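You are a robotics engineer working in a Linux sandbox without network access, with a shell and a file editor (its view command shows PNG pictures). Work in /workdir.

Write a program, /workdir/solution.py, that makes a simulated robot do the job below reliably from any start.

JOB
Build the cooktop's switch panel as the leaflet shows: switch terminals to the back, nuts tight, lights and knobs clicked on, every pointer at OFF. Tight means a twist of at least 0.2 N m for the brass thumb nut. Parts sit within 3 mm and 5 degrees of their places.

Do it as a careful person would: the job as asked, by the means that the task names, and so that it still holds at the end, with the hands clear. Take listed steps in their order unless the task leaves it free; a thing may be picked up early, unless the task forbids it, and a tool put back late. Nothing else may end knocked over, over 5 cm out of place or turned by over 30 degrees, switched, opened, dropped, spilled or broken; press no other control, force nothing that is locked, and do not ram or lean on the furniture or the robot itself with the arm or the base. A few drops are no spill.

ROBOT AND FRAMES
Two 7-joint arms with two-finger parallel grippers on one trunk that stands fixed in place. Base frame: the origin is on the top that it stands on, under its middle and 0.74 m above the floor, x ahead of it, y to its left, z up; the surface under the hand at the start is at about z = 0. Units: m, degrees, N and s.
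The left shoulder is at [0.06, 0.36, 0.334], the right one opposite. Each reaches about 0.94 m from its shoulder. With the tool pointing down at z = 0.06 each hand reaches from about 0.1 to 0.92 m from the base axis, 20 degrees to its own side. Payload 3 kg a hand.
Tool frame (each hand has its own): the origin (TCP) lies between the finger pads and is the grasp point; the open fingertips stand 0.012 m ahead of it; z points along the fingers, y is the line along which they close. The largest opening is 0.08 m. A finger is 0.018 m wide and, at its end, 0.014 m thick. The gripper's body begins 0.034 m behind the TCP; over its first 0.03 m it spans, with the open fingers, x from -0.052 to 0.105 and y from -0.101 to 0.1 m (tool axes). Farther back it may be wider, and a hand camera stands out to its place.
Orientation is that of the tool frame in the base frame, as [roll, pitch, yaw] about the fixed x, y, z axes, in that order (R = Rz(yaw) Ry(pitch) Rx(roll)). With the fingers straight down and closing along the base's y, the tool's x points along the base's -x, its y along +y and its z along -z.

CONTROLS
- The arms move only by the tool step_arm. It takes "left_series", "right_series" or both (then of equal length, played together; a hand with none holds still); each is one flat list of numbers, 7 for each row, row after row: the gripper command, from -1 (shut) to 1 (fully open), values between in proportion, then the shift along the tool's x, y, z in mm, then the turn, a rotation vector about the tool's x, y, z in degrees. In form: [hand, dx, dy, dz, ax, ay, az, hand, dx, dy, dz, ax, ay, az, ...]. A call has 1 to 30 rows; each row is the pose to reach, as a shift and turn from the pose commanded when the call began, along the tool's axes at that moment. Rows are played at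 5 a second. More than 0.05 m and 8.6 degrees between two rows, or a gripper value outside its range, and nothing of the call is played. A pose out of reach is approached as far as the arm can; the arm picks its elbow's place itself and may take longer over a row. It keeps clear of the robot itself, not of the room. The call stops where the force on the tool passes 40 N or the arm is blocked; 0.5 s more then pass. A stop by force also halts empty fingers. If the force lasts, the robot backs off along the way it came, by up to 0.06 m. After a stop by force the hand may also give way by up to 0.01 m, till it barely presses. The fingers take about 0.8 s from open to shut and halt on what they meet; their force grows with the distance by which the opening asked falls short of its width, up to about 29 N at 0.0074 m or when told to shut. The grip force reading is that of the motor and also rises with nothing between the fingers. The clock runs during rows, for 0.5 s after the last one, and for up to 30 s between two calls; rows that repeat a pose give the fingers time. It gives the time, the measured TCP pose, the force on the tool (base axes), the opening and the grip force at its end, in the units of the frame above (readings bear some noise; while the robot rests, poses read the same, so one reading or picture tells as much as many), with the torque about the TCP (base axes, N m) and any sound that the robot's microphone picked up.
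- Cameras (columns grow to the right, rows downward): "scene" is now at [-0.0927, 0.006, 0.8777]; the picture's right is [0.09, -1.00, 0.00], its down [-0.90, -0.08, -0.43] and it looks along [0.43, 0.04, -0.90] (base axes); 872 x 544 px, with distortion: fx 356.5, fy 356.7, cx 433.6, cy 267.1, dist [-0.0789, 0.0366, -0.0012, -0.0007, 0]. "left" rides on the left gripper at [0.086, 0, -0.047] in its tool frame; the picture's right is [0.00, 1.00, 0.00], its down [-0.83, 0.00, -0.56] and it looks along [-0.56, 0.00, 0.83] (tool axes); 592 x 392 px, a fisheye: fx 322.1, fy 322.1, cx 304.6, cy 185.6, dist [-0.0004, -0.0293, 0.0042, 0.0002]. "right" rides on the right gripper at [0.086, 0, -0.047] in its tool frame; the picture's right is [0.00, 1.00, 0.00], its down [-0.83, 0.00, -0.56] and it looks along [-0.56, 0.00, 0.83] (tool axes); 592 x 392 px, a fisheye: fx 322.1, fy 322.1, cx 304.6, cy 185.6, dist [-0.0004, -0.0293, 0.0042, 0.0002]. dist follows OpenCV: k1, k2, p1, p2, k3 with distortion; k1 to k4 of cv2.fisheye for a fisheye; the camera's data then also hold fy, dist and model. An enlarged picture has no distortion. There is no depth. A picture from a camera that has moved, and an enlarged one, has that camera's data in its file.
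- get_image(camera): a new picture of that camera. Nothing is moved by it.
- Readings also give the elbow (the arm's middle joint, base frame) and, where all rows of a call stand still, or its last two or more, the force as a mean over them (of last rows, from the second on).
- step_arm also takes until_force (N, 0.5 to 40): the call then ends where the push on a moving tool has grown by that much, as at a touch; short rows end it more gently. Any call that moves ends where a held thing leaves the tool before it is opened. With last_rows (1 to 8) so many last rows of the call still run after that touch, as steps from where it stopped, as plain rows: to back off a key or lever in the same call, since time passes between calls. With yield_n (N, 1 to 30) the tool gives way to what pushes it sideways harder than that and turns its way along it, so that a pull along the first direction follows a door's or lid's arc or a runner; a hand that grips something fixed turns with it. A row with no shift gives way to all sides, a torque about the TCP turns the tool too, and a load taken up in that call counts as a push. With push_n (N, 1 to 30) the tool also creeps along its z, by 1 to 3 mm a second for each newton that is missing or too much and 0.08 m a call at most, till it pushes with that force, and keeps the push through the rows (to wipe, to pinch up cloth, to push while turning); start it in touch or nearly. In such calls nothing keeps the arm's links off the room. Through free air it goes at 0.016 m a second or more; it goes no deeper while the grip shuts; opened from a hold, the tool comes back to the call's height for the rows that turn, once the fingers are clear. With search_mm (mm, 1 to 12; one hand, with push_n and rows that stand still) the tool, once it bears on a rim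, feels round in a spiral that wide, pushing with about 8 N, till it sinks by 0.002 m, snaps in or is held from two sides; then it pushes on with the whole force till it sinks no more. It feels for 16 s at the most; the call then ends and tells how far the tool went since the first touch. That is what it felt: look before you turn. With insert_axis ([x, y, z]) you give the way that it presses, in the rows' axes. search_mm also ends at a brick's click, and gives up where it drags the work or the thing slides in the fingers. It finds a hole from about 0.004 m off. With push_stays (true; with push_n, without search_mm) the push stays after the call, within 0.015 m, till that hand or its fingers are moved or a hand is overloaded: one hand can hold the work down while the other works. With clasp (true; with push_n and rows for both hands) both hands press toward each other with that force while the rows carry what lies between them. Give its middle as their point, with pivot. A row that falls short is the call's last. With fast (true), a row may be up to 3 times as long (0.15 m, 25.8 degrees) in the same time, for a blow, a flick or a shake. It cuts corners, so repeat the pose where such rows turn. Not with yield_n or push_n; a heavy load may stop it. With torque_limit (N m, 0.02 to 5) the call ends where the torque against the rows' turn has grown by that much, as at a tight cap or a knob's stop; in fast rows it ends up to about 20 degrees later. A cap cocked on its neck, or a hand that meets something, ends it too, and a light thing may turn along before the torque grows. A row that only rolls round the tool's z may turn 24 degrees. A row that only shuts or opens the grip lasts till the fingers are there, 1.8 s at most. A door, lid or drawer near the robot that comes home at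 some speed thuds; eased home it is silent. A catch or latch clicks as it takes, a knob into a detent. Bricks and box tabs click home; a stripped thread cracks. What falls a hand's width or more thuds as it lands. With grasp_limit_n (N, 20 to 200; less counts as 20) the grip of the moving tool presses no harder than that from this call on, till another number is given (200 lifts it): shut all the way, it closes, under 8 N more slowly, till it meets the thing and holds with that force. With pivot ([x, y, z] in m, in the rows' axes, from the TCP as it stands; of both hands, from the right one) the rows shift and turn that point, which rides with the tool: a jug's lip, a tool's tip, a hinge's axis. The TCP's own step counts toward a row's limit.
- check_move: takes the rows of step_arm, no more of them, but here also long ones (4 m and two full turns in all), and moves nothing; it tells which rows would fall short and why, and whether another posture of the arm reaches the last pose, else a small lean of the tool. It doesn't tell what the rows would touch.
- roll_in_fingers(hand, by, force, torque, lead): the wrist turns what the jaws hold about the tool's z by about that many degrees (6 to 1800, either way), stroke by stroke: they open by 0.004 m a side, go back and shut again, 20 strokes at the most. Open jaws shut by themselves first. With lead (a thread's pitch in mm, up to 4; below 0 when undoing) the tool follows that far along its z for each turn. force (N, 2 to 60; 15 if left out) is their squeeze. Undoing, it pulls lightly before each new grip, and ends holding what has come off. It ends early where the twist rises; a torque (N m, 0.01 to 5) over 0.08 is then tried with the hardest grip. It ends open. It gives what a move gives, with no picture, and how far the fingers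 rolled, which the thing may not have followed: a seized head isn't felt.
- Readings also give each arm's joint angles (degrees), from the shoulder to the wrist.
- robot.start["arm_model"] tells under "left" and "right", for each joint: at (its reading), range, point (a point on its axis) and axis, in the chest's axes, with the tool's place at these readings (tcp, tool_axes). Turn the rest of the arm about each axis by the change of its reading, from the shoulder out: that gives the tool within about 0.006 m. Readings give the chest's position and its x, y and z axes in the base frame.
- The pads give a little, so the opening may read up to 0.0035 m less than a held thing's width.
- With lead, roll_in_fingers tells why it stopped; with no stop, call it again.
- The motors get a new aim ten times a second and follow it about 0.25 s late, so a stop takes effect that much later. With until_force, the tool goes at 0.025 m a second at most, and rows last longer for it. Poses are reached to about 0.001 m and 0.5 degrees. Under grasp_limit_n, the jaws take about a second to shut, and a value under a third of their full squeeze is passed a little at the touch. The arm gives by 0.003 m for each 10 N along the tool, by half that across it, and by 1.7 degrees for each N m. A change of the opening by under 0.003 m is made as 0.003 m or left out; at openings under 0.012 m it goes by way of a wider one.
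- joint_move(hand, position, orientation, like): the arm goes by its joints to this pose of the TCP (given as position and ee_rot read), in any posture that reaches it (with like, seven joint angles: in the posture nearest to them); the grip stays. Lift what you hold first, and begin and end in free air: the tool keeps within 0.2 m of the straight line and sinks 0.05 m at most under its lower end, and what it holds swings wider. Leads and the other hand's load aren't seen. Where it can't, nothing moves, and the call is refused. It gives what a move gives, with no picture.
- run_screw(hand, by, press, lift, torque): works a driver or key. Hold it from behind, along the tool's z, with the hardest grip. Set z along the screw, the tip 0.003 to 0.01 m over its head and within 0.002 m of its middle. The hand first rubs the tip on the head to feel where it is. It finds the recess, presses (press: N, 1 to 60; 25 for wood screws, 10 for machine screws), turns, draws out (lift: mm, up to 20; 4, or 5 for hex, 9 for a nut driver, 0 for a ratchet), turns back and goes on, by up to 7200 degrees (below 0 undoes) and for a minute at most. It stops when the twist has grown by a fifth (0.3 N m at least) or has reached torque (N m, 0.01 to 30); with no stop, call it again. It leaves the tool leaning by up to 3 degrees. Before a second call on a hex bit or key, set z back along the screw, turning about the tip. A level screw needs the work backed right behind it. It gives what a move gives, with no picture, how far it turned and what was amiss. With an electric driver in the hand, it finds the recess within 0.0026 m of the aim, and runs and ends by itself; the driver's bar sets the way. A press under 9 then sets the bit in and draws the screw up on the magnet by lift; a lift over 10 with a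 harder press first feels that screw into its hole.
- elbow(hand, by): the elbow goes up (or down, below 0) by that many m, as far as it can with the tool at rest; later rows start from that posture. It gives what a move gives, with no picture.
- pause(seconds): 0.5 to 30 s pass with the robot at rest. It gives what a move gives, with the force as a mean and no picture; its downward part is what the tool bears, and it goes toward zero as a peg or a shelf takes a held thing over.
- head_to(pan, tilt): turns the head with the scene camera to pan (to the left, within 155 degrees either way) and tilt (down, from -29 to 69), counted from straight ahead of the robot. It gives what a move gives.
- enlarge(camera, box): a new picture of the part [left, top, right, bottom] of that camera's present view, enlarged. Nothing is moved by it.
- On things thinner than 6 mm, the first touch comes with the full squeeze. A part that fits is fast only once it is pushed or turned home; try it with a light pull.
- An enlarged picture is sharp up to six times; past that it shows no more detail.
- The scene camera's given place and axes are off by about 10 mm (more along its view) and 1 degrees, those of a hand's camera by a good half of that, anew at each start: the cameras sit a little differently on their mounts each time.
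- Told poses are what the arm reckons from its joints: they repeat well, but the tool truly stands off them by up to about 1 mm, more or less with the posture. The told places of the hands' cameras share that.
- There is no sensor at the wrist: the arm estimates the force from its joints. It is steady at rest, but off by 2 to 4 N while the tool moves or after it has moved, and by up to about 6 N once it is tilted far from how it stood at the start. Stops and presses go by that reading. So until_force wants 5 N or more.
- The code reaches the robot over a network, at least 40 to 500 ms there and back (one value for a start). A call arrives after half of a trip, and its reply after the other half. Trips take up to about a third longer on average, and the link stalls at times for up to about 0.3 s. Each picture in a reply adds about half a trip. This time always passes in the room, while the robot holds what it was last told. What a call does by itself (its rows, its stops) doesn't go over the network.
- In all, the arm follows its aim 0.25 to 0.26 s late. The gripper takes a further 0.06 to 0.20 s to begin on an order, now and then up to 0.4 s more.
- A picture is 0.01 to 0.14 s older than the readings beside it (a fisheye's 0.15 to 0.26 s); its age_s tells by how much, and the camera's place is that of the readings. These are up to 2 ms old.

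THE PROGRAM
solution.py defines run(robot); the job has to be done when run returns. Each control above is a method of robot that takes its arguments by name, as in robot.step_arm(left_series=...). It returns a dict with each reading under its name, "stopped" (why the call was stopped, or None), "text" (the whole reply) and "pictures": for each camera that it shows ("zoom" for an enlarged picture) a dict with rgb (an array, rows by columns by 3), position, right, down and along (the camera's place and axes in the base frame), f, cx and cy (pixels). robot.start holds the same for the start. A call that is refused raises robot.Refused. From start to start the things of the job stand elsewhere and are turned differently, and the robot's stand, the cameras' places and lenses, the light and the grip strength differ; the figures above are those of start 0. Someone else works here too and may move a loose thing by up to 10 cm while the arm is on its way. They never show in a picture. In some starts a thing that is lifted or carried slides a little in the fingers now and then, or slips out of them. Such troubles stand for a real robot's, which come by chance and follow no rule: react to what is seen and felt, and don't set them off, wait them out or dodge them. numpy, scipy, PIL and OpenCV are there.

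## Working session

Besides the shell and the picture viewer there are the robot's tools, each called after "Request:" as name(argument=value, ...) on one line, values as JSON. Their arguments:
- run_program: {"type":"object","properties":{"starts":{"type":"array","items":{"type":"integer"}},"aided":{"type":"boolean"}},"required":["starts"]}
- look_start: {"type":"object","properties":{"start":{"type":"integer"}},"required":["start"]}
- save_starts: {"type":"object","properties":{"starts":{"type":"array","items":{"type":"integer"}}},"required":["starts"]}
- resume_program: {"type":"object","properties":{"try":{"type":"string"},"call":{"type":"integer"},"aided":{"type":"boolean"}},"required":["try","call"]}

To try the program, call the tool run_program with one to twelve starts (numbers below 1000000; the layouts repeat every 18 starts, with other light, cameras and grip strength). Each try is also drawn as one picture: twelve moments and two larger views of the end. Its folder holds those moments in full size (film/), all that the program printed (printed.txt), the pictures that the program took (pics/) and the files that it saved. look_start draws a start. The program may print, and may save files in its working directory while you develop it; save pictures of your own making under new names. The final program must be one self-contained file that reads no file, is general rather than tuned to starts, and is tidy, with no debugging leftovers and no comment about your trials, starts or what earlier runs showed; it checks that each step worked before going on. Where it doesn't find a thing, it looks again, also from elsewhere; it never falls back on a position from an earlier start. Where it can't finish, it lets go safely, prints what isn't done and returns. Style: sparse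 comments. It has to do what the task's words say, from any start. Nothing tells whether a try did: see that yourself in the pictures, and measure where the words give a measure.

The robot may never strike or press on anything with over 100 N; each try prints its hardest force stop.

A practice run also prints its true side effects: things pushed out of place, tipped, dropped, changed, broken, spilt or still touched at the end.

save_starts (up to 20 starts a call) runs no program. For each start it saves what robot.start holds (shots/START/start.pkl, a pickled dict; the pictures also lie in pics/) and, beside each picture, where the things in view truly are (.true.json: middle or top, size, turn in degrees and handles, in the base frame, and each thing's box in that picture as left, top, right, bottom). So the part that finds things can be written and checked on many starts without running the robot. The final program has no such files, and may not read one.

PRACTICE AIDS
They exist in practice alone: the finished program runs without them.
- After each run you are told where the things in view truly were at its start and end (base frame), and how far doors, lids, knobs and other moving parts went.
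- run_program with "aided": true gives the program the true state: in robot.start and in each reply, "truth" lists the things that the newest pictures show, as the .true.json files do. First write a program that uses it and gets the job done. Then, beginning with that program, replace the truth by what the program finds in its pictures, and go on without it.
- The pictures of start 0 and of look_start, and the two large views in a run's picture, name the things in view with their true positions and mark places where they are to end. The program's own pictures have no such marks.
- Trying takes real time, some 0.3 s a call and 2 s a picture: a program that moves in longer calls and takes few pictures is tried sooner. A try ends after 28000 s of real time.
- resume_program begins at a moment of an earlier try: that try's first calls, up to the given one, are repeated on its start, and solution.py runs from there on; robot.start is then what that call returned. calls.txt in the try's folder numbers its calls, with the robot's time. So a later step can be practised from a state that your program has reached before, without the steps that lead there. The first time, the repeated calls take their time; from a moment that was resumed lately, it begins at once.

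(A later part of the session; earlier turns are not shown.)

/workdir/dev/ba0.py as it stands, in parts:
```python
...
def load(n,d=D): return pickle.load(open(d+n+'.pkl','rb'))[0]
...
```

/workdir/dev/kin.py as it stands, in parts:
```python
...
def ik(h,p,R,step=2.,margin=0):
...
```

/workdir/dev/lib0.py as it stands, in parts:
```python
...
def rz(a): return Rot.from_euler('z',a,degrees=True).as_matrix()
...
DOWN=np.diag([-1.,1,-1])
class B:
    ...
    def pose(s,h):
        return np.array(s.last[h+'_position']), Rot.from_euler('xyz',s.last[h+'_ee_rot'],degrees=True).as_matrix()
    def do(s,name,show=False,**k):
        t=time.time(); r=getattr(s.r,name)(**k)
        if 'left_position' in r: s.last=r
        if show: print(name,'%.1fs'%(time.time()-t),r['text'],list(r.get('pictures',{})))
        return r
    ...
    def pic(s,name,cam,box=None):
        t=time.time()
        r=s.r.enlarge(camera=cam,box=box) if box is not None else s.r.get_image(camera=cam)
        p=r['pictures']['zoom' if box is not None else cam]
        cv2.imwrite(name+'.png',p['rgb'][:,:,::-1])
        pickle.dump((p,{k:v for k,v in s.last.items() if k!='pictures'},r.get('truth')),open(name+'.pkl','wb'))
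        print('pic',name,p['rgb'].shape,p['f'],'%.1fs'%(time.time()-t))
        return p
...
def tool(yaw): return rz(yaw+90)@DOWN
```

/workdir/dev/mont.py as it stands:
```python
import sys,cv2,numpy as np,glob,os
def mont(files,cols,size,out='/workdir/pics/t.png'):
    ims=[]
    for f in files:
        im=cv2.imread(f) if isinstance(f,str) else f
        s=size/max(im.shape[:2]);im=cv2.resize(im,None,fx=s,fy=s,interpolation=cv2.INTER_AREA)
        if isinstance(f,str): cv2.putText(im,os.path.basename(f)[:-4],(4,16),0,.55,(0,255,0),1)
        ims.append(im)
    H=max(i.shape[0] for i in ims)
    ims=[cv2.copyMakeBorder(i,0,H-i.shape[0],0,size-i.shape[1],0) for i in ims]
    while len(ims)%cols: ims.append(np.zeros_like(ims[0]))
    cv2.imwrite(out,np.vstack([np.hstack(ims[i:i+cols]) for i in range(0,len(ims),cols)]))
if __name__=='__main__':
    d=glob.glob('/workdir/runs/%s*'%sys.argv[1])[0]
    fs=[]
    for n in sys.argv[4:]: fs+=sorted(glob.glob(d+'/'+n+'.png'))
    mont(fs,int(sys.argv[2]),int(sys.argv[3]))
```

View /workdir/pics/t.png

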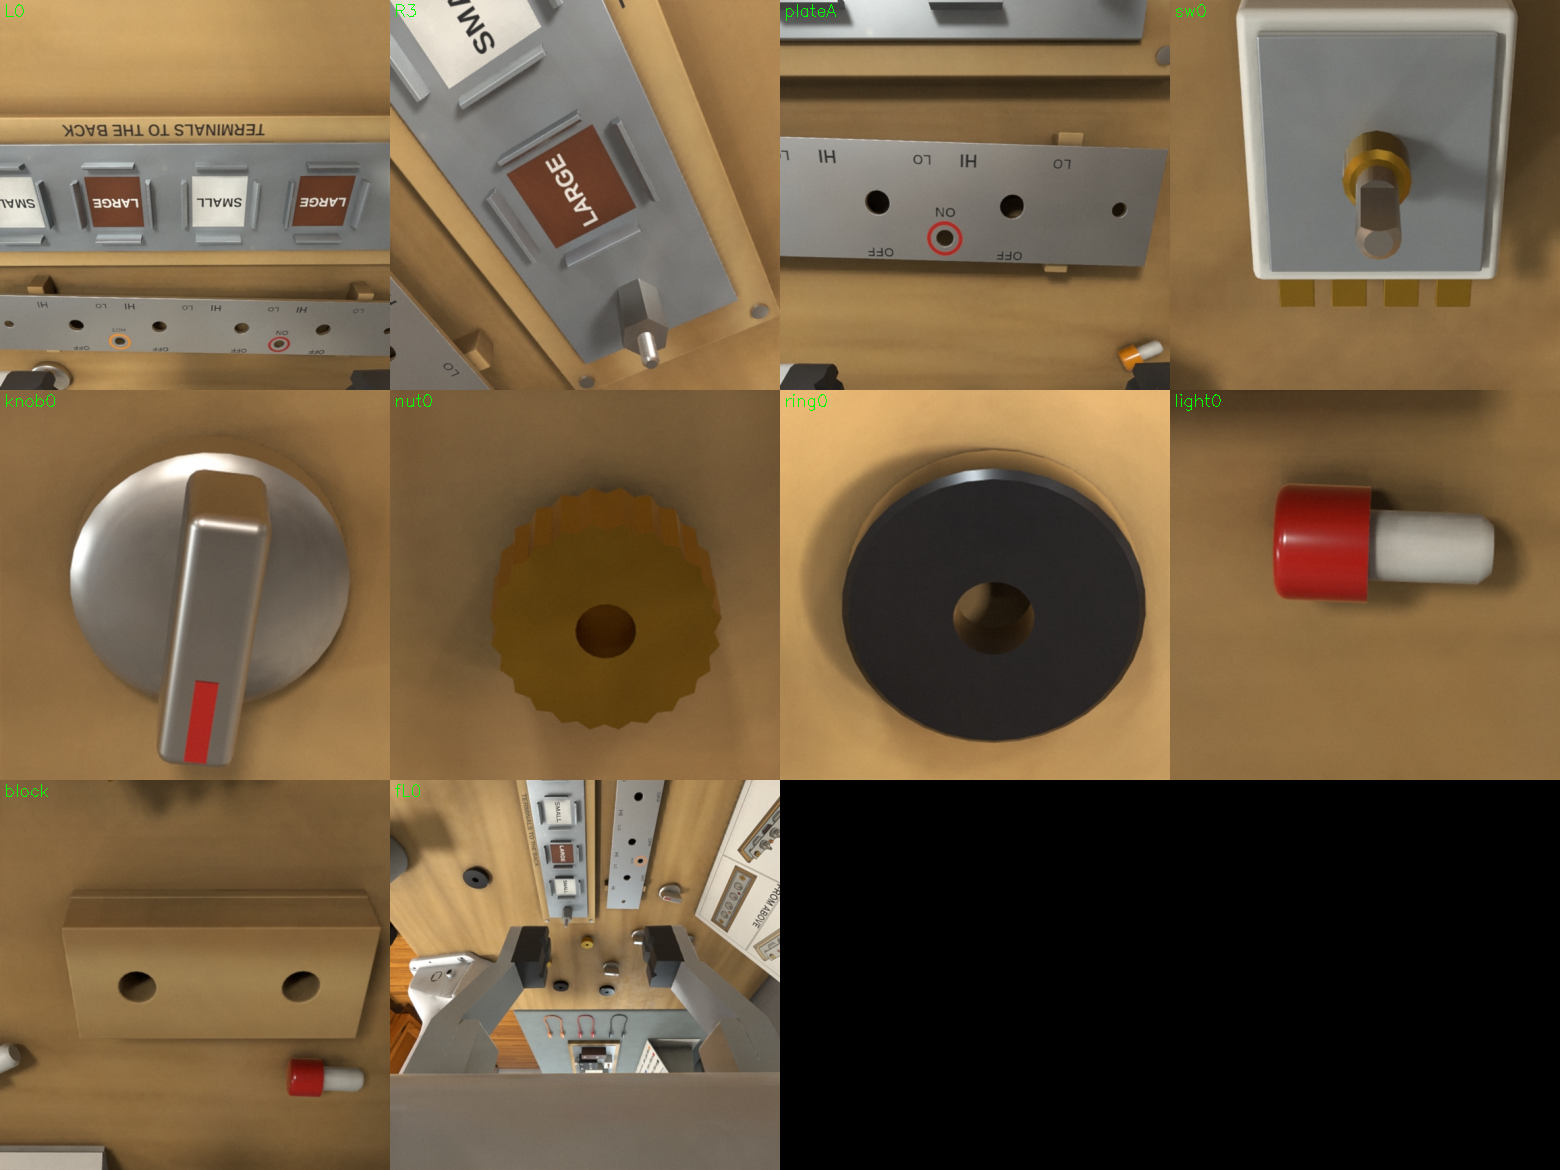

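```bash
cd /workdir/dev; python mont.py 002 3 520 'z_l[1-9]'; cat /workdir/runs/007_start0/solution.py; cat /workdir/shots/0/pics/*scene.true.json | head -c 1500
```

```text
import sys,os; sys.path.insert(0,'/workdir/dev')
from kin import *
def jm(b,h,p,R,flip=False):
    J=ik(h,np.array(p),R,1,3);now=np.array(b.last[h+'_joint angles'])
    c=np.abs(J-now).sum(1)*.1+((abs(J[:,4])<120)*500 if flip else abs(J[:,4])*.5+abs(J[:,2]))+np.maximum(0,J[:,3]-168)*5
    J=J[c.argmin()]
    x=b.do('joint_move',hand=h,position=list(map(float,p)),orientation=list(map(float,Rot.from_matrix(R).as_euler('xyz',degrees=True))),like=list(map(float,J)))
    print('JM',J.round(),x[h+'_joint angles'],x['stopped'],x['clock'])
def run(robot):
    b=B(robot);h='left'
    P=np.array([.30357,.035,0])
    def sw(c,yaw,u,side,flip,off=(0,0,0)):
        c=np.array([c[0]+.0005,c[1]-.0002,0])-rz(yaw)@[0,.0045,0]
        R=tool(yaw+side)
        jm(b,h,c+[0,0,.13],R,flip)
        b.go(h,c+[0,0,.07],R,g=.4);fine(b,h,c+[0,0,.07],R)
        b.go(h,c+[0,0,.022],R,v=.012);fine(b,h,c+[0,0,.022],R)
        grip(b,h,0)
        b.go(h,c+[0,0,.13],R,v=.02)
        b.pic('held%d'%u,h,[200,130,410,340])
        R=tool(-90+side);t=P+[0,-u/1000,0]+off
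        jm(b,h,t+[0,0,.13],R)
        b.go(h,t+[0,0,.05],R,v=.02);fine(b,h,t+[0,0,.05],R)
        b.pic('over%d'%u,h,[150,80,460,390])
        r=b.go(h,t+[0,0,.033],R,v=.003,until_force=8);extra(r)
        r=b.do('pause',seconds=.5);print(r[h+'_position'],r[h+'_ft_force'])
        grip(b,h,47)
        r=b.go(h,t+[0,0,.13],R,v=.02)
        r=robot.get_image(camera=h);truth(r,'switch')
    b.go('right',[.4,-.5,.3],DOWN)
    sw((.382,.298),-73,-99,0,False)
    sw((.397,.392),-135,-33,0,False,(.002,0,0))
    sw((.207,.241),-116,33,180,True)
    sw((.246,.351),112,99,0,True,(0,.0015,0))
    b.pic('end','scene',[355,210,520,300])
{"time_s": 0.0, "things": [{"name": "brown burner switch", "centre": [0.207, 0.241, 0.026], "size": [0.04, 0.053, 0.052], "yaw": -116.0, "tilt": 0, "foot_top_z": [0.0, 0.052], "box": [344, 285, 368, 310]}, {"name": "white burner switch", "centre": [0.246, 0.351, 0.026], "size": [0.04, 0.053, 0.052], "yaw": 112.0, "tilt": 0, "foot_top_z": [0.0, 0.052], "box": [309, 268, 328, 290]}, {"name": "brown burner switch", "centre": [0.382, 0.298, 0.026], "size": [0.04, 0.053, 0.052], "yaw": -73.0, "tilt": 0, "foot_top_z": [0.0, 0.052], "box": [339, 228, 356, 249]}, {"name": "white burner switch", "centre": [0.397, 0.392, 0.026], "size": [0.04, 0.053, 0.052], "yaw": -135.0, "tilt": 0, "foot_top_z": [0.0, 0.052], "box": [304, 221, 326, 242]}, {"name": "dial plate", "centre": [0.408, 0.057, 0.018], "size": [0.34, 0.058, 0.003], "yaw": -92.0, "tilt": 0, "foot_top_z": [0.016, 0.019], "box": [372, 220, 493, 250]}, {"name": "dial ring", "centre": [0.226, -0.22, 0.005], "size": [0.042, 0.042, 0.009], "yaw": -76.0, "tilt": 0, "foot_top_z": [0.0, 0.009], "box": [523, 296, 539, 312]}, {"name": "dial ring", "centre": [0.263, -0.414, 0.005], "size": [0.042, 0.042, 0.009], "yaw":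 158.0, "tilt": 0, "foot_top_z": [0.0, 0.009], "box": [594, 288, 610, 303]}, {"name": "dial ring", "centre": [0.15, -0.053, 0.005], "size": [0.042, 0.042, 0.009], "yaw": -158.0, "tilt": 0, "foot_top_z": [0.0, 0.009], "box": [459, 319, 476, 336]}, {"name": "dial ring", "centre": [0.385, -0.439, 0.005], "size": [0.042, 0.042, 
```

View /workdir/pics/t.png

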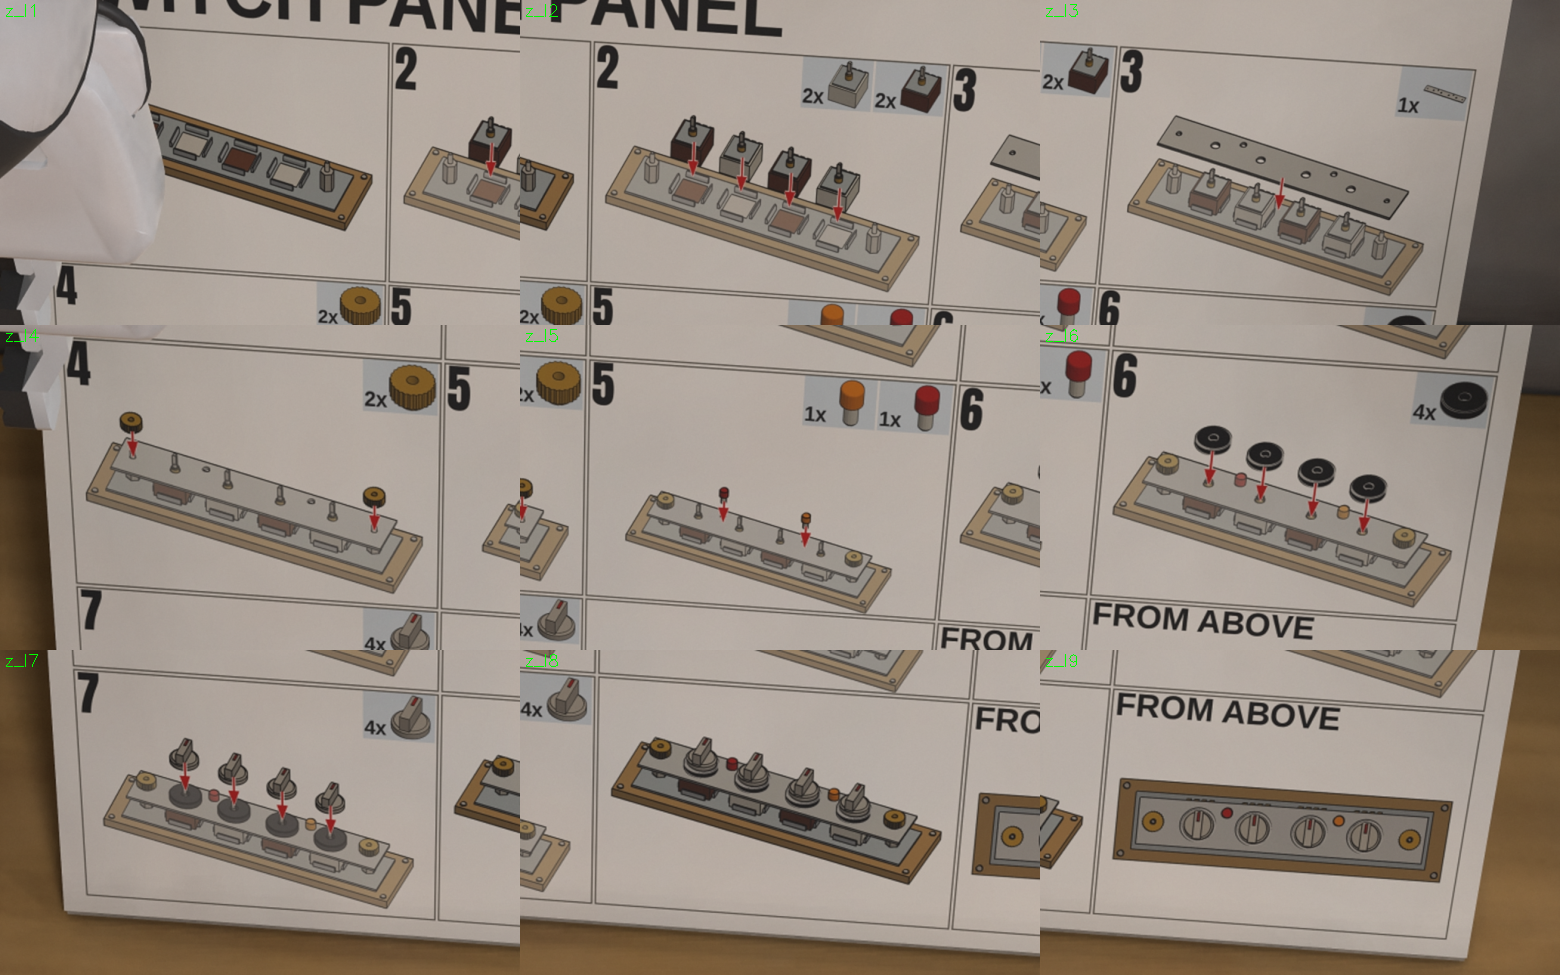

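```bash
cd /workdir; cat > dev/m.py <<'EOF'
from kin import *
np.set_printoptions(precision=2,suppress=True,linewidth=200)
class M(B):
    def __init__(s,robot):
        B.__init__(s,robot); s.aim={h:s.pose(h) for h in('left','right')}
    def say(s,tag,h,r):
        p,R=s.pose(h)
        ex=[l for l in r['text'].split('\n') if l.strip() and not l.startswith(('left_','right_','left ','right ','chest','head','clock'))]
        print(tag,h[0],(p*1000).round(1),'F',r[h+'_ft_force'],'T',r[h+'_torque'],'gap',r[h+'_finger_gap'],r[h+'_gripper_force'],'t',r['clock'],' | '.join(ex)[:420])
    def mv(s,h,p=None,R=None,w=None,v=.04,n=None,tag='mv',rot=8,quiet=False,**k):
        p0,R0=s.aim[h]
        p=p0 if p is None else np.array(p,float);R=R0 if R is None else R
        if w is not None: s.g[h]=w/40-1
        d=R0.T@(p-p0);a=Rot.from_matrix(R0.T@R).as_rotvec(degrees=True)
        n=n or int(max(1,np.ceil(np.linalg.norm(d)/v),np.ceil(np.linalg.norm(a)/rot)))
        if n>30:
            s.mv(h,(p+p0)/2,R0@Rot.from_rotvec(a/2,degrees=True).as_matrix(),v=v,tag=tag,rot=rot,quiet=quiet,**k);return s.mv(h,p,R,v=v,tag=tag,rot=rot,quiet=quiet,**k)
        r=s.do('step_arm',**{h+'_series':[float(x) for i in range(1,n+1) for x in [np.clip(s.g[h],-1,1),*(d*1000*i/n),*(a*i/n)]]},**k)
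        s.aim[h]=s.pose(h) if r['stopped'] or 'push_n' in k or 'yield_n' in k else (p,R)
        if not quiet or r['stopped']: s.say(tag,h,r)
        return r
    def rel(s,h,d,**k): return s.mv(h,s.aim[h][0]+d,**k)
    def jm(s,h,p,R,flip=False,J=None):
        if J is None:
            J=ik(h,np.array(p),R,1,5);now=np.array(s.last[h+'_joint angles'])
            c=np.abs(J-now).sum(1)*.1+((abs(J[:,4])<120)*500 if flip else abs(J[:,4])*.5+abs(J[:,2]))+np.maximum(0,J[:,3]-168)*5
            J=J[c.argmin()]
        x=s.do('joint_move',hand=h,position=list(map(float,p)),orientation=list(map(float,Rot.from_matrix(R).as_euler('xyz',degrees=True))),like=list(map(float,J)))
        s.aim[h]=(np.array(p,float),R)
        print('JM',h[0],J.round(),np.round(x[h+'_joint angles']),x['stopped'],x['clock'])
    def park(s,h):
        sg=1 if h=='left' else -1
        s.jm(h,[.25,sg*.75,.35],rz(sg*60)@DOWN)
    def truth(s,h,name):
        truth(s.r.get_image(camera=h),name)
Z=np.array([0,0,1.])
PL=np.array([.30357,.035,0]);PR=np.array([.30265,.0355,0])
def at(h,u,v,z): return (PL if h=='left' else PR)+np.array([v,-u,z])/1000
EOF
cat > solution.py <<'EOF'
import sys,os; sys.path.insert(0,'/workdir/dev')
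from m import *
def run(robot):
    b=M(robot)
    def sw(h,c,yaw,u,side,off,mode):
        c=np.array([c[0],c[1],0])-rz(yaw)@[0,.0045,0]
        R=tool(yaw+side)
        b.jm(h,c+.13*Z,R)
        b.mv(h,c+.022*Z,R,w=60,v=.02,quiet=1)
        b.mv(h,w=0,tag='grip')
        b.mv(h,c+.12*Z,v=.02,quiet=1)
        R=tool(-90+side);t=at(h,u,0,0)+off
        b.mv(h,t+.12*Z,R,quiet=1)
        b.mv(h,t+.050*Z,R,v=.02,tag='over')
        if mode==0:
            b.mv(h,t+.033*Z,v=.004,until_force=6,tag='down')
            b.mv(h,n=3,push_n=12,search_mm=4,tag='search')
        if mode==1:
            b.mv(h,n=3,push_n=12,search_mm=4,tag='search')
        if mode==2:
            b.mv(h,n=15,push_n=12,yield_n=2,tag='yield')
        b.mv(h,w=47,tag='open')
        b.mv(h,t+.13*Z,v=.02,quiet=1)
        b.truth(h,'switch')
    b.park('right')
    sw('left',(.382,.298),-73,-99,0,[.0015,0,0],0)
    sw('left',(.397,.392),-135,-33,0,[.0025,0,0],1)
    b.park('left')
    sw('right',(.207,.241),-116,33,0,[0,.0015,0],2)
    sw('right',(.246,.351),112,99,0,[0,0,0],0)
    b.pic('end','scene',[355,210,520,300])
EOF
```

```text
(no output)
```

Request:
run_program(starts=[0], aided=true)

```text
start 0: the program crashed; ended at 50 s after 24 calls; force stops 0; side effects: none; picture: runs/010_start0/film.png
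truly, at the start (base frame, m): brown burner switch middle [0.207, 0.241, 0.026], turned -116.0 degrees; white burner switch middle [0.246, 0.351, 0.026], turned 112.0 degrees; brown burner switch middle [0.382, 0.298, 0.026], turned -73.0 degrees; white burner switch middle [0.397, 0.392, 0.026], turned -135.0 degrees; dial plate middle [0.408, 0.057, 0.018], turned -92.0 degrees; dial ring middle [0.226, -0.22, 0.005], turned -76.0 degrees; dial ring middle [0.263, -0.414, 0.005], turned 158.0 degrees; dial ring middle [0.15, -0.053, 0.005], turned -158.0 degrees; dial ring middle [0.385, -0.439, 0.005], turned -59.0 degrees; brass thumb nut middle [0.24, -0.295, 0.008], turned 20.0 degrees; brass thumb nut middle [0.336, -0.224, 0.008], turned 157.0 degrees; red pilot light middle [0.509, 0.352, 0.007], turned -89.0 degrees; orange pilot light middle [0.504, 0.239, 0.006], turned 20.0 degrees; burner knob middle [0.448, -0.207, 0.012], turned -97.0 degrees; burner knob middle [0.391, -0.324, 0.012], turned -101.0 degrees; burner knob middle [0.486, -0.088, 0.012], turned 73.0 degrees
truly, at the end (base frame, m): brown burner switch middle [0.207, 0.241, 0.026], turned -116.0 degrees; white burner switch middle [0.246, 0.351, 0.026], turned 112.0 degrees; brown burner switch middle [0.307, 0.133, 0.041], turned -90.0 degrees; white burner switch middle [0.308, 0.069, 0.041], turned -90.0 degrees; dial plate middle [0.408, 0.057, 0.018], turned -92.0 degrees; dial ring middle [0.226, -0.22, 0.005], turned -76.0 degrees; dial ring middle [0.263, -0.414, 0.005], turned 158.0 degrees; dial ring middle [0.15, -0.053, 0.005], turned -158.0 degrees; dial ring middle [0.385, -0.439, 0.005], turned -59.0 degrees; brass thumb nut middle [0.24, -0.295, 0.008], turned 20.0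 degrees; brass thumb nut middle [0.336, -0.224, 0.008], turned 157.0 degrees; red pilot light middle [0.509, 0.352, 0.007], turned -89.0 degrees; orange pilot light middle [0.504, 0.239, 0.006], turned 20.0 degrees; burner knob middle [0.448, -0.207, 0.012], turned -97.0 degrees; burner knob middle [0.391, -0.324, 0.012], turned -101.0 degrees; burner knob middle [0.486, -0.088, 0.012], turned 73.0 degrees
ar along as the tool got
search l [303.8 133.2  36.5] F [-0.8, 2.5, 2.5] T [0.02, -0.03, -0.1] gap 0.0395 29.0 t 22.1 the left tool went since the first touch: [-0.0006, -0.0011, -0.0001] | stopped in row 3 (left hand): it sank and bears again, or is held from two sides; the commanded pose is now the measured one
open l [303.8 133.2  36.5] F [0.0, 0.7, 0.6] T [0.02, -0.01, -0.09] gap 0.0476 0.0 t 23.2 
   truth [([0.207, 0.241, 0.026], -116.0, 0), ([0.246, 0.351, 0.026], 112.0, 0), ([0.307, 0.133, 0.041], -90.0, 0), ([0.397, 0.392, 0.026], -135.0, 0)]
JM l [ -6. -10.  -0. 168.  -0.  23. -51.] [ -7. -10.   1. 168.   1.  22. -52.] None 28.0
grip l [393.7 395.3  21.6] F [0.1, 0.1, -0.1] T [0.12, -0.02, 0.13] gap 0.0395 30.0 t 31.8 
over l [306.2  68.   49.7] F [0.3, -0.6, 0.1] T [0.13, 0.05, 0.11] gap 0.0395 28.9 t 37.5 
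search l [303.1  68.5  36.2] F [-0.7, -0.4, 1.3] T [0.18, 0.08, 0.14] gap 0.0395 28.7 t 42.7 the left tool went since the first touch: [-0.0033, 0.0006, -0.0082] | stopped in row 3 (left hand): it sank and bears again, or is held from two sides; the commanded pose is now the measured one
open l [303.1  68.5  36.2] F [-0.4, -0.4, 0.2] T [0.24, 0.1, 0.13] gap 0.0476 0.0 t 44.3 
   truth [([0.207, 0.241, 0.026], -116.0, 0), ([0.246, 0.351, 0.026], 112.0, 0), ([0.307, 0.133, 0.041], -90.0, 0), ([0.308, 0.069, 0.041], -90.0, 0)]
JM l [-64. -21.  -0. 138.  -0.  63.  -4.] [-64. -21.  -0. 138.  -0.  63.  -4.] None 49.4
Traceback (most recent call last):
  File "solution.py", line 29, in run
    sw('right',(.207,.241),-116,33,0,[0,.0015,0],2)
    ~~^^^^^^^^^^^^^^^^^^^^^^^^^^^^^^^^^^^^^^^^^^^^^
  File "solution.py", line 8, in sw
    b.jm(h,c+.13*Z,R)
    ~~~~^^^^^^^^^^^^^
  File "/workdir/dev/m.py", line 28, in jm
    x=s.do('joint_move',hand=h,position=list(map(float,p)),orientation=list(map(float,Rot.from_matrix(R).as_euler('xyz',degrees=True))),like=list(map(float,J)))
  File "/workdir/dev/lib0.py", line 13, in do
    t=time.time(); r=getattr(s.r,name)(**k)
                     ~~~~~~~~~~~~~~~~~^^^^^
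Refused: it found no way there; nothing moved
```

```bash
cd /workdir; tail -4 runs/010_start0/calls.txt | cut -c1-200; python - <<'EOF'
s=open('solution.py').read()
i=s.index("    b.park('right')");j=s.index("    sw('right',(.207")
s=s[:i]+"    b.jm('right',[.42,-.25,.2],DOWN)\n    b.jm('right',[.3,.1,.2],DOWN)\n"+s[j:]
open('solution.py','w').write(s)
EOF
```

```text
20 44.3 s step_arm
21 46.0 s step_arm
22 46.2 s get_image
23 49.4 s joint_move
```

Request:
resume_program(try="010_start0", call=23, aided=true)

```text
start 0: the program crashed; ended at 55 s after 3 calls; force stops 0; side effects: none; picture: runs/011_start0/film.png
truly, at the start (base frame, m): brown burner switch middle [0.207, 0.241, 0.026], turned -116.0 degrees; white burner switch middle [0.246, 0.351, 0.026], turned 112.0 degrees; brown burner switch middle [0.382, 0.298, 0.026], turned -73.0 degrees; white burner switch middle [0.397, 0.392, 0.026], turned -135.0 degrees; dial plate middle [0.408, 0.057, 0.018], turned -92.0 degrees; dial ring middle [0.226, -0.22, 0.005], turned -76.0 degrees; dial ring middle [0.263, -0.414, 0.005], turned 158.0 degrees; dial ring middle [0.15, -0.053, 0.005], turned -158.0 degrees; dial ring middle [0.385, -0.439, 0.005], turned -59.0 degrees; brass thumb nut middle [0.24, -0.295, 0.008], turned 20.0 degrees; brass thumb nut middle [0.336, -0.224, 0.008], turned 157.0 degrees; red pilot light middle [0.509, 0.352, 0.007], turned -89.0 degrees; orange pilot light middle [0.504, 0.239, 0.006], turned 20.0 degrees; burner knob middle [0.448, -0.207, 0.012], turned -97.0 degrees; burner knob middle [0.391, -0.324, 0.012], turned -101.0 degrees; burner knob middle [0.486, -0.088, 0.012], turned 73.0 degrees
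truly, at the end (base frame, m): brown burner switch middle [0.207, 0.241, 0.026], turned -116.0 degrees; white burner switch middle [0.246, 0.351, 0.026], turned 112.0 degrees; brown burner switch middle [0.307, 0.133, 0.041], turned -90.0 degrees; white burner switch middle [0.308, 0.069, 0.041], turned -90.0 degrees; dial plate middle [0.408, 0.057, 0.018], turned -92.0 degrees; dial ring middle [0.226, -0.22, 0.005], turned -76.0 degrees; dial ring middle [0.263, -0.414, 0.005], turned 158.0 degrees; dial ring middle [0.15, -0.053, 0.005], turned -158.0 degrees; dial ring middle [0.385, -0.439, 0.005], turned -59.0 degrees; brass thumb nut middle [0.24, -0.295, 0.008], turned 20.0 degrees; brass thumb nut middle [0.336, -0.224, 0.008], turned 157.0 degrees; red pilot light middle [0.509, 0.352, 0.007], turned -89.0 degrees; orange pilot light middle [0.504, 0.239, 0.006], turned 20.0 degrees; burner knob middle [0.448, -0.207, 0.012], turned -97.0 degrees; burner knob middle [0.391, -0.324, 0.012], turned -101.0 degrees; burner knob middle [0.486, -0.088, 0.012], turned 73.0 degrees
JM r [ 17. -17.  -0. 159.  -0.  38.  17.] [ 16. -17.   1. 159.   1.  38.  16.] None 52.5
JM r [ 66.   6.  -4. 133.   1.  41.  62.] [ 66.   6.  -4. 133.   0.  41.  62.] None 54.9
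Traceback (most recent call last):
  File "solution.py", line 27, in run
    sw('right',(.207,.241),-116,33,0,[0,.0015,0],2)
    ~~^^^^^^^^^^^^^^^^^^^^^^^^^^^^^^^^^^^^^^^^^^^^^
  File "solution.py", line 8, in sw
    b.jm(h,c+.13*Z,R)
    ~~~~^^^^^^^^^^^^^
  File "/workdir/dev/m.py", line 28, in jm
    x=s.do('joint_move',hand=h,position=list(map(float,p)),orientation=list(map(float,Rot.from_matrix(R).as_euler('xyz',degrees=True))),like=list(map(float,J)))
  File "/workdir/dev/lib0.py", line 13, in do
    t=time.time(); r=getattr(s.r,name)(**k)
                     ~~~~~~~~~~~~~~~~~^^^^^
Refused: it found no way there; nothing moved
```

```bash
cd /workdir; cat runs/009_start1/solution.py; cat runs/009_start1/printed.txt | cut -c1-220 | head -60; python - <<'EOF'
import pickle
g=pickle.load(open('/workdir/runs/009_start1/guard.pkl','rb'));print(len(g),g[0])
s=pickle.load(open('/workdir/shots/0/start.pkl','rb'));print(s['arm_model']['left'],s['arm_model']['right'])
EOF
```

```text
import sys,os; sys.path.insert(0,'/workdir/dev')
from kin import *
def run(robot):
    b=B(robot);h='right';rng=np.random.default_rng(0);out=[]
    def chk(h,*poses):
        p0,R0=b.pose(h);rows=[]
        for p,R in poses:
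            d=R0.T@(np.array(p)-p0); a=Rot.from_matrix(R0.T@R).as_rotvec(degrees=True)
            rows+=[1,*map(float,d*1000),*map(float,a)]
        return robot.check_move(**{h+'_series':rows})['text'].replace(h+' hand would fall short: ','').replace(' (1 is at the shoulder)','')
    def jm(h,p,R,J):
        t=b.last['clock'];J0=np.array(b.last[h+'_joint angles'])
        x=b.do('joint_move',hand=h,position=list(map(float,p)),orientation=list(map(float,Rot.from_matrix(R).as_euler('xyz',degrees=True))),like=list(map(float,J)))
        out.append(('jm',J0,J,x[h+'_joint angles'],x['clock']-t))
    b.go('left',[.35,.6,.33],DOWN)
    b.go(h,[.4,-.3,.25],DOWN)
    b.go(h,[.35,-.1,.2],DOWN)
    for z in (.03,.1,.2,.3):
        for yaw in (0,90):
            for y in (0,):
                out.append(('pole',z,yaw,y,chk(h,([.25,y,z],rz(yaw)@DOWN),([0,y,z],rz(yaw)@DOWN))))
    b.go(h,[.35,-.15,.2],rz(180)@DOWN)
    for z in (.02,.1,.2,.3):
        out.append(('pole',z,180,0,chk(h,([.25,0,z],rz(180)@DOWN),([0,0,z],rz(180)@DOWN))))
        out.append(('pole side',z,180,0,chk(h,([.25,-.07,z],rz(180)@DOWN),([0,-.07,z],rz(180)@DOWN))))
    for i in range(40):
        a=rng.uniform(-60,25);z=rng.choice([.05,.05,.07,.09,.11,.13]);yaw=rng.choice([180,180,180,150,-150,90,-90,0])
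        d=rz(a)[:,0];S=np.array([.06,-.36,0]);R=rz(a+yaw)@DOWN
        p=S+.26*d+[0,0,.115]
        J=ik(h,p,R,2,4);J=J[(abs(J[:,2])<75)]
        if not len(J): continue
        J=J[rng.integers(len(J))]
        try: jm(h,p,R,J)
        except robot.Refused as e: out.append(('refused',J,str(e)));continue
        J0=b.last[h+'_joint angles']
        b.go(h,S+.26*d+[0,0,z],R,v=.025);J1=b.last[h+'_joint angles']
        t=chk(h,(S+.08*d+[0,0,z],R))
        r=b.go(h,S+.08*d+[0,0,z],R,v=.02)
        out.append(('in',a,z,yaw,J0,J1,r[h+'_joint angles'],r[h+'_position'],t,r['stopped']))
        b.go(h,S+.26*d+[0,0,z],R);b.go(h,p,R)
        pickle.dump(out,open('guard.pkl','wb'))
    sys.stdout.write(' '*3000+'\n')
go left [0.35 0.6  0.33] err [-0.5 -0.1  0.2] rot [-0.   0.  -0.1] F [0.4, -1.7, 2.1] gap 0.0801 None t 2.0
go right [ 0.4  -0.3   0.25] err [-0.5 -0.1  0.3] rot [ 0.2 -0.1  0. ] F [0.0, 2.3, 0.4] gap 0.0801 None t 4.4
go right [ 0.35 -0.1   0.2 ] err [ 0.   0.5 -0.4] rot [-0.2  0.  -0.1] F [0.2, 1.3, -0.7] gap 0.0801 None t 6.3
go right [ 0.35 -0.15  0.2 ] err [ 0.5 13.7 -0.6] rot [5.00e-02 1.40e-01 5.06e+01] F [0.7, 0.9, -0.6] gap 0.0801 None t 12.6
go right [ 0.3186 -0.3865  0.09  ] err [-0.3  0.2 -0.3] rot [-0.11 -0.09 -0.34] F [0.7, -0.2, 1.2] gap 0.0801 None t 21.9
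go right [ 0.1396 -0.3682  0.09  ] err [103.9 -10.7   0.2] rot [ 0.16 -0.42  0.06] F [0.1, 1.1, -0.5] gap 0.0801 None t 23.8
go right [ 0.3186 -0.3865  0.09  ] err [ 0.2  0.1 -0.9] rot [-0.16  0.42  0.16] F [-0.3, 1.3, 0.4] gap 0.0801 None t 24.9
go right [ 0.3186 -0.3865  0.115 ] err [-0.  -0.3 -0.1] rot [ 0.16 -0.42 -0.44] F [0.3, 2.8, -0.9] gap 0.0801 None t 25.9
go right [ 0.1955 -0.5819  0.05  ] err [-1.   0.9  0.5] rot [ 0.15  0.33 -0.  ] F [-0.3, 1.1, 0.2] gap 0.0801 None t 35.6
go right [ 0.1017 -0.4283  0.05  ] err [ 34.3 -57.2   0.2] rot [-0.05  0.09 -0.1 ] F [0.0, 0.7, 0.9] gap 0.0801 None t 37.8
go right [ 0.1955 -0.5819  0.05  ] err [ 0.4  0.  -0.6] rot [ 0.05 -0.09 -0.  ] F [0.0, 1.5, 0.0] gap 0.0801 None t 39.4
go right [ 0.1955 -0.5819  0.115 ] err [-0.5  0.4 -0.3] rot [-0.09 -0.05  0.1 ] F [0.6, 1.6, -2.1] gap 0.0801 None t 40.7
go right [ 0.3079 -0.2815  0.09  ] err [-0.4 -0.3 -0.9] rot [0.48 0.24 0.32] F [-0.8, 0.3, 0.4] gap 0.0801 None t 44.9
go right [ 0.1363 -0.3358  0.09  ] err [102.4  33.3   0.4] rot [-0.07  0.07  0.22] F [0.2, 1.4, 0.3] gap 0.0801 None t 47.0
go right [ 0.3079 -0.2815  0.09  ] err [-0.4 -0.7 -0.3] rot [ 0.13  0.29 -0.38] F [-1.2, 0.1, -0.7] gap 0.0801 None t 48.1
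go right [ 0.3079 -0.2815  0.115 ] err [ 0.1  0.5 -0.4] rot [-0.26 -0.58  0.21] F [0.4, 0.9, -1.4] gap 0.0801 None t 49.2
go right [ 0.3125 -0.422   0.11  ] err [-0.3  0.3 -0.6] rot [ 0.1   0.03 -0.01] F [0.7, 1.3, 0.3] gap 0.0801 None t 51.9
go right [ 0.1377 -0.3791  0.11  ] err [107.2 -26.    0. ] rot [ 0.    0.   -0.01] F [0.7, 0.8, 0.0] gap 0.0801 None t 53.7
go right [ 0.3125 -0.422   0.11  ] err [-0.4 -0.1 -0.4] rot [ 0.16  0.15 -0.01] F [-0.9, 0.6, -1.5] gap 0.0801 None t 55.1
go right [ 0.3125 -0.422   0.115 ] err [ 0.7  0.2 -0.1] rot [ 0.    0.   -0.01] F [-0.9, 1.4, -1.4] gap 0.0801 None t 56.0
go right [ 0.3165 -0.3178  0.11  ] err [-0.1  0.7  0.4] rot [-0.15 -0.33 -0.05] F [-0.7, 1.6, -0.6] gap 0.0801 None t 65.2
go right [ 0.1389 -0.347   0.11  ] err [112.5  18.9  -0.3] rot [ 0.43 -0.13 -0.05] F [1.6, 1.5, -0.8] gap 0.0801 None t 67.1
go right [ 0.3165 -0.3178  0.11  ] err [ 1.  -0.3  0.7] rot [-0.13  0.18  0.15] F [-0.7, 1.5, -0.3] gap 0.0801 None t 68.5
go right [ 0.3165 -0.3178  0.115 ] err [-0.7  0.9 -0.6] rot [0.   0.   0.15] F [0.0, 0.6, -1.4] gap 0.0801 None t 69.4
go right [ 0.2011 -0.5784  0.13  ] err [0.4 0.4 0.3] rot [-0.03 -0.14  0.05] F [-0.3, 2.5, -1.8] gap 0.0801 None t 78.4
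go right [ 0.1034 -0.4272  0.13  ] err [ 60.  -92.2  -0.1] rot [ 0.08 -0.31  0.04] F [1.0, 0.7, 0.7] gap 0.0801 None t 80.2
go right [ 0.2011 -0.5784  0.13  ] err [-0.3 -0.4  0.5] rot [-0.16  0.25  0.05] F [-0.6, 2.2, -0.2] gap 0.0801 None t 81.4
go right [ 0.2011 -0.5784  0.115 ] err [-0.5  0.7  0.2] rot [ 0.28 -0.06  0.15] F [0.4, 0.4, 0.1] gap 0.0801 None t 82.3
go right [ 0.2436 -0.5441  0.05  ] err [ 0.1 -0.  -1.2] rot [-0.07  0.07  0.27] F [-0.6, 0.8, 1.7] gap 0.0801 None t 91.3
go right [ 0.1165 -0.4166  0.05  ] err [ 82.6 -81.9   0.1] rot [-0.21 -0.07  0.17] F [-0.3, -0.6, -0.1] gap 0.0801 None t 93.1
go right [ 0.2436 -0.5441  0.05  ] err [ 0.2  0.4 -1.1] rot [0.42 0.14 0.17] F [-1.3, 1.3, -1.6] gap 0.0801 None t 94.3
go right [ 0.2436 -0.5441  0.115 ] err [-0.9 -0.   0.3] rot [-0.   -0.42 -0.33] F [0.0, 2.2, -1.6] gap 0.0801 None t 95.4
go right [ 0.2742 -0.5074  0.09  ] err [ 0.2 -0.1 -0.5] rot [-0.35  0.28 -0.38] F [0.5, 2.1, -0.5] gap 0.0801 None t 100.6
go right [ 0.1259 -0.4053  0.09  ] err [ 85.  -58.2  -0.2] rot [-0.36 -0.17  0.12] F [0.6, -0.2, 0.2] gap 0.0801 None t 102.7
go right [ 0.2742 -0.5074  0.09  ] err [-0.3 -0.5 -0.7] rot [ 0.28  0.35 -0.17] F [-1.2, 1.0, -1.4] gap 0.0801 None t 103.8
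go right [ 0.2742 -0.5074  0.115 ] err [-0.2 -0.4  0.2] rot [ 0.27 -0.1  -0.28] F [-1.4, 0.7, -0.7] gap 0.0801 None t 104.8
go right [ 0.1993 -0.5795  0.05  ] err [-0.6  0.2 -0.3] rot [-0.3   0.28  0.09] F [-0.8, 1.2, 0.4] gap 0.0801 None t 108.0
go right [ 0.1029 -0.4275  0.05  ] err [ 36.2 -55.9   0.3] rot [ 0.11 -0.17  0.09] F [0.3, 0.2, -0.9] gap 0.0801 None t 110.4
go right [ 0.1993 -0.5795  0.05  ] err [-0.5 -0.1 -0.3] rot [ 0.05 -0.08  0.09] F [-0.6, 1.8, 0.1] gap 0.0801 None t 112.0
go right [ 0.1993 -0.5795  0.115 ] err [0.7 0.4 0.7] rot [-0.22 -0.02 -0.01] F [0.6, 1.5, -0.8] gap 0.0801 None t 113.1
go right [ 0.319  -0.3826  0.11  ] err [-0.1  1.  -0.2] rot [-0.03 -0.3   0.19] F [0.1, -0.1, 0.2] gap 0.0801 None t 122.0
go right [ 0.1397 -0.367   0.11  ] err [109.1  -9.3   0.6] rot [ 0.39 -0.14 -0.31] F [0.3, 0.9, 0.2] gap 0.0801 None t 123.9
go right [ 0.319  -0.3826  0.11  ] err [-0.1 -0.1 -0.7] rot [ 0.1  -0.01 -0.01] F [0.2, 1.8, -0.5] gap 0.0801 None t 125.3
go right [ 0.319  -0.3826  0.115 ] err [-0.3  0.8  0.3] rot [-0.18  0.22  0.09] F [-0.3, 2.2, -1.6] gap 0.0801 None t 126.3
go right [ 0.2909 -0.4796  0.07  ] err [-0.8 -0.1 -0.2] rot [-0.09  0.27 -0.21] F [0.5, 2.1, 0.0] gap 0.0801 None t 132.6
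go right [ 0.131  -0.3968  0.07  ] err [113.3 -59.3   0. ] rot [-0.35  0.18 -0.11] F [0.4, 2.0, 0.3] gap 0.0801 None t 134.3
go right [ 0.2909 -0.4796  0.07  ] err [ 0.7 -0.1 -0.5] rot [ 0.   -0.   -0.01] F [0.2, 2.2, -1.0] gap 0.0801 None t 135.6
go right [ 0.2909 -0.4796  0.115 ] err [-0.5  0.3  0.1] rot [ 0.   -0.    0.09] F [-0.2, 1.1, -0.8] gap 0.0801 None t 136.8
go right [ 0.3199 -0.3678  0.13  ] err [ 0.6 -0.5  0.3] rot [-0.2   0.01  0.03] F [0.1, 0.9, -1.7] gap 0.0801 None t 139.5
go right [ 0.14   -0.3624  0.13  ] err [98.9 -3.2 -1.1] rot [-0.11 -0.2   0.03] F [0.4, 1.2, 0.2] gap 0.0801 None t 141.5
go right [ 0.3199 -0.3678  0.13  ] err [-0.2 -0.2  0.1] rot [0.   0.1  0.03] F [-1.0, 1.4, -0.6] gap 0.0801 None t 142.9
go right [ 0.3199 -0.3678  0.115 ] err [-0.1  0.3  0.3] rot [-0.   -0.1   0.03] F [-0.2, 1.7, 0.7] gap 0.0801 None t 143.9
go right [ 0.3199 -0.3667  0.11  ] err [ 0.3 -0.2 -0.2] rot [ 0.07 -0.28 -0.22] F [-0.1, 0.8, -0.7] gap 0.0801 None t 150.6
go right [ 0.14   -0.3621  0.11  ] err [116.3  -3.2   0. ] rot [ 0.1  -0.41 -0.22] F [1.0, 0.3, -1.8] gap 0.0801 None t 152.5
go right [ 0.3199 -0.3667  0.11  ] err [-0.7  0.3 -0.7] rot [ 0.12  0.39 -0.12] F [-0.9, 2.0, 0.5] gap 0.0801 None t 153.8
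go right [ 0.3199 -0.3667  0.115 ] err [ 0.3 -0.2  0.3] rot [-0.45  0.04  0.18] F [-0.3, 2.3, -1.9] gap 0.0801 None t 154.7
go right [ 0.3199 -0.354   0.05  ] err [-0.2 -0.1  0.1] rot [ 0.3  -0.19  0.17] F [0.4, 2.1, -0.7] gap 0.0801 None t 160.6
go right [ 0.14   -0.3581  0.05  ] err [122.4   3.2   0.3] rot [ 0.3  -0.19  0.17] F [1.1, 1.5, 0.0] gap 0.0801 None t 162.4
go right [ 0.3199 -0.354   0.05  ] err [ 0.9  0.5 -0.7] rot [-0.1   0.1  -0.13] F [-1.1, 1.9, -0.9] gap 0.0801 None t 163.6
go right [ 0.3199 -0.354   0.115 ] err [-0.8 -0.8  0.2] rot [-0.2  -0.   -0.03] F [0.9, 1.0, -1.0] gap 0.0801 None t 164.9
96 ('pole', 0.03, 0, 0, "row 2 (row 2: the arm would meet the robot's body; short by 0.138 m and 0.0 degrees; no clear posture reaches the last pose from here)")
{'at': [4.81, -8.19, 4.26, 139.66, 0.82, 48.49, 8.49], 'range': [[-164.0, 164.0], [-99.0, 99.0], [-164.0, 164.0], [6.0, 174.0], [-164.0, 164.0], [-33.0, 179.0], [-209.0, 119.0]], 'point': [[0.06, 0.36, 0.0], [0.06, 0.36, 0.0], [0.0152, 0.3638, 0.3128], [0.0958, 0.3508, 0.3245], [0.4341, 0.2992, 0.1319], [0.4341, 0.2992, 0.1319], [0.5212, 0.2862, 0.0249]], 'axis': [[0.0, 0.0, -1.0], [0.0838, 0.9965, 0.0], [0.1419, -0.0119, -0.9898], [0.1569, 0.9876, 0.0106], [-0.7408, 0.1106, 0.6626], [0.1475, 0.9891, -0.0002], [-0.0001, 0.0002, 1.0]], 'slides': [False, False, False, False, False, False, False], 'tcp': [0.5212, 0.2861, -0.0751], 'tool_axes': [[-1.0, -0.0002, -0.0001], [-0.0002, 1.0, -0.0002], [0.0001, -0.0002, -1.0]]} {'at': [6.84, -0.4, 4.71, 115.46, 0.03, 64.9, 11.56], 'range': [[-164.0, 164.0], [-99.0, 99.0], [-164.0, 164.0], [6.0, 174.0], [-164.0, 164.0], [-33.0, 179.0], [-209.0, 119.0]], 'point': [[0.06, -0.36, 0.0], [0.06, -0.36, 0.0], [0.0578, -0.3603, 0.316], [0.1386, -0.3437, 0.3166], [0.5137, -0.2671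, 0.2287], [0.5137, -0.2671, 0.2287], [0.6, -0.2495, 0.1218]], 'axis': [[0.0, 0.0, 1.0], [-0.1192, 0.9929, 0.0], [-0.0069, -0.0008, 1.0], [-0.2003, 0.9797, -0.0006], [0.8876, 0.1812, -0.4235], [-0.2001, 0.9798, 0.0], [0.0008, 0.0001, -1.0]], 'slides': [False, False, False, False, False, False, False], 'tcp': [0.6001, -0.2495, 0.0218], 'tool_axes': [[-1.0, 0.0003, -0.0008], [0.0003, 1.0, 0.0001], [0.0008, 0.0001, -1.0]]}
```

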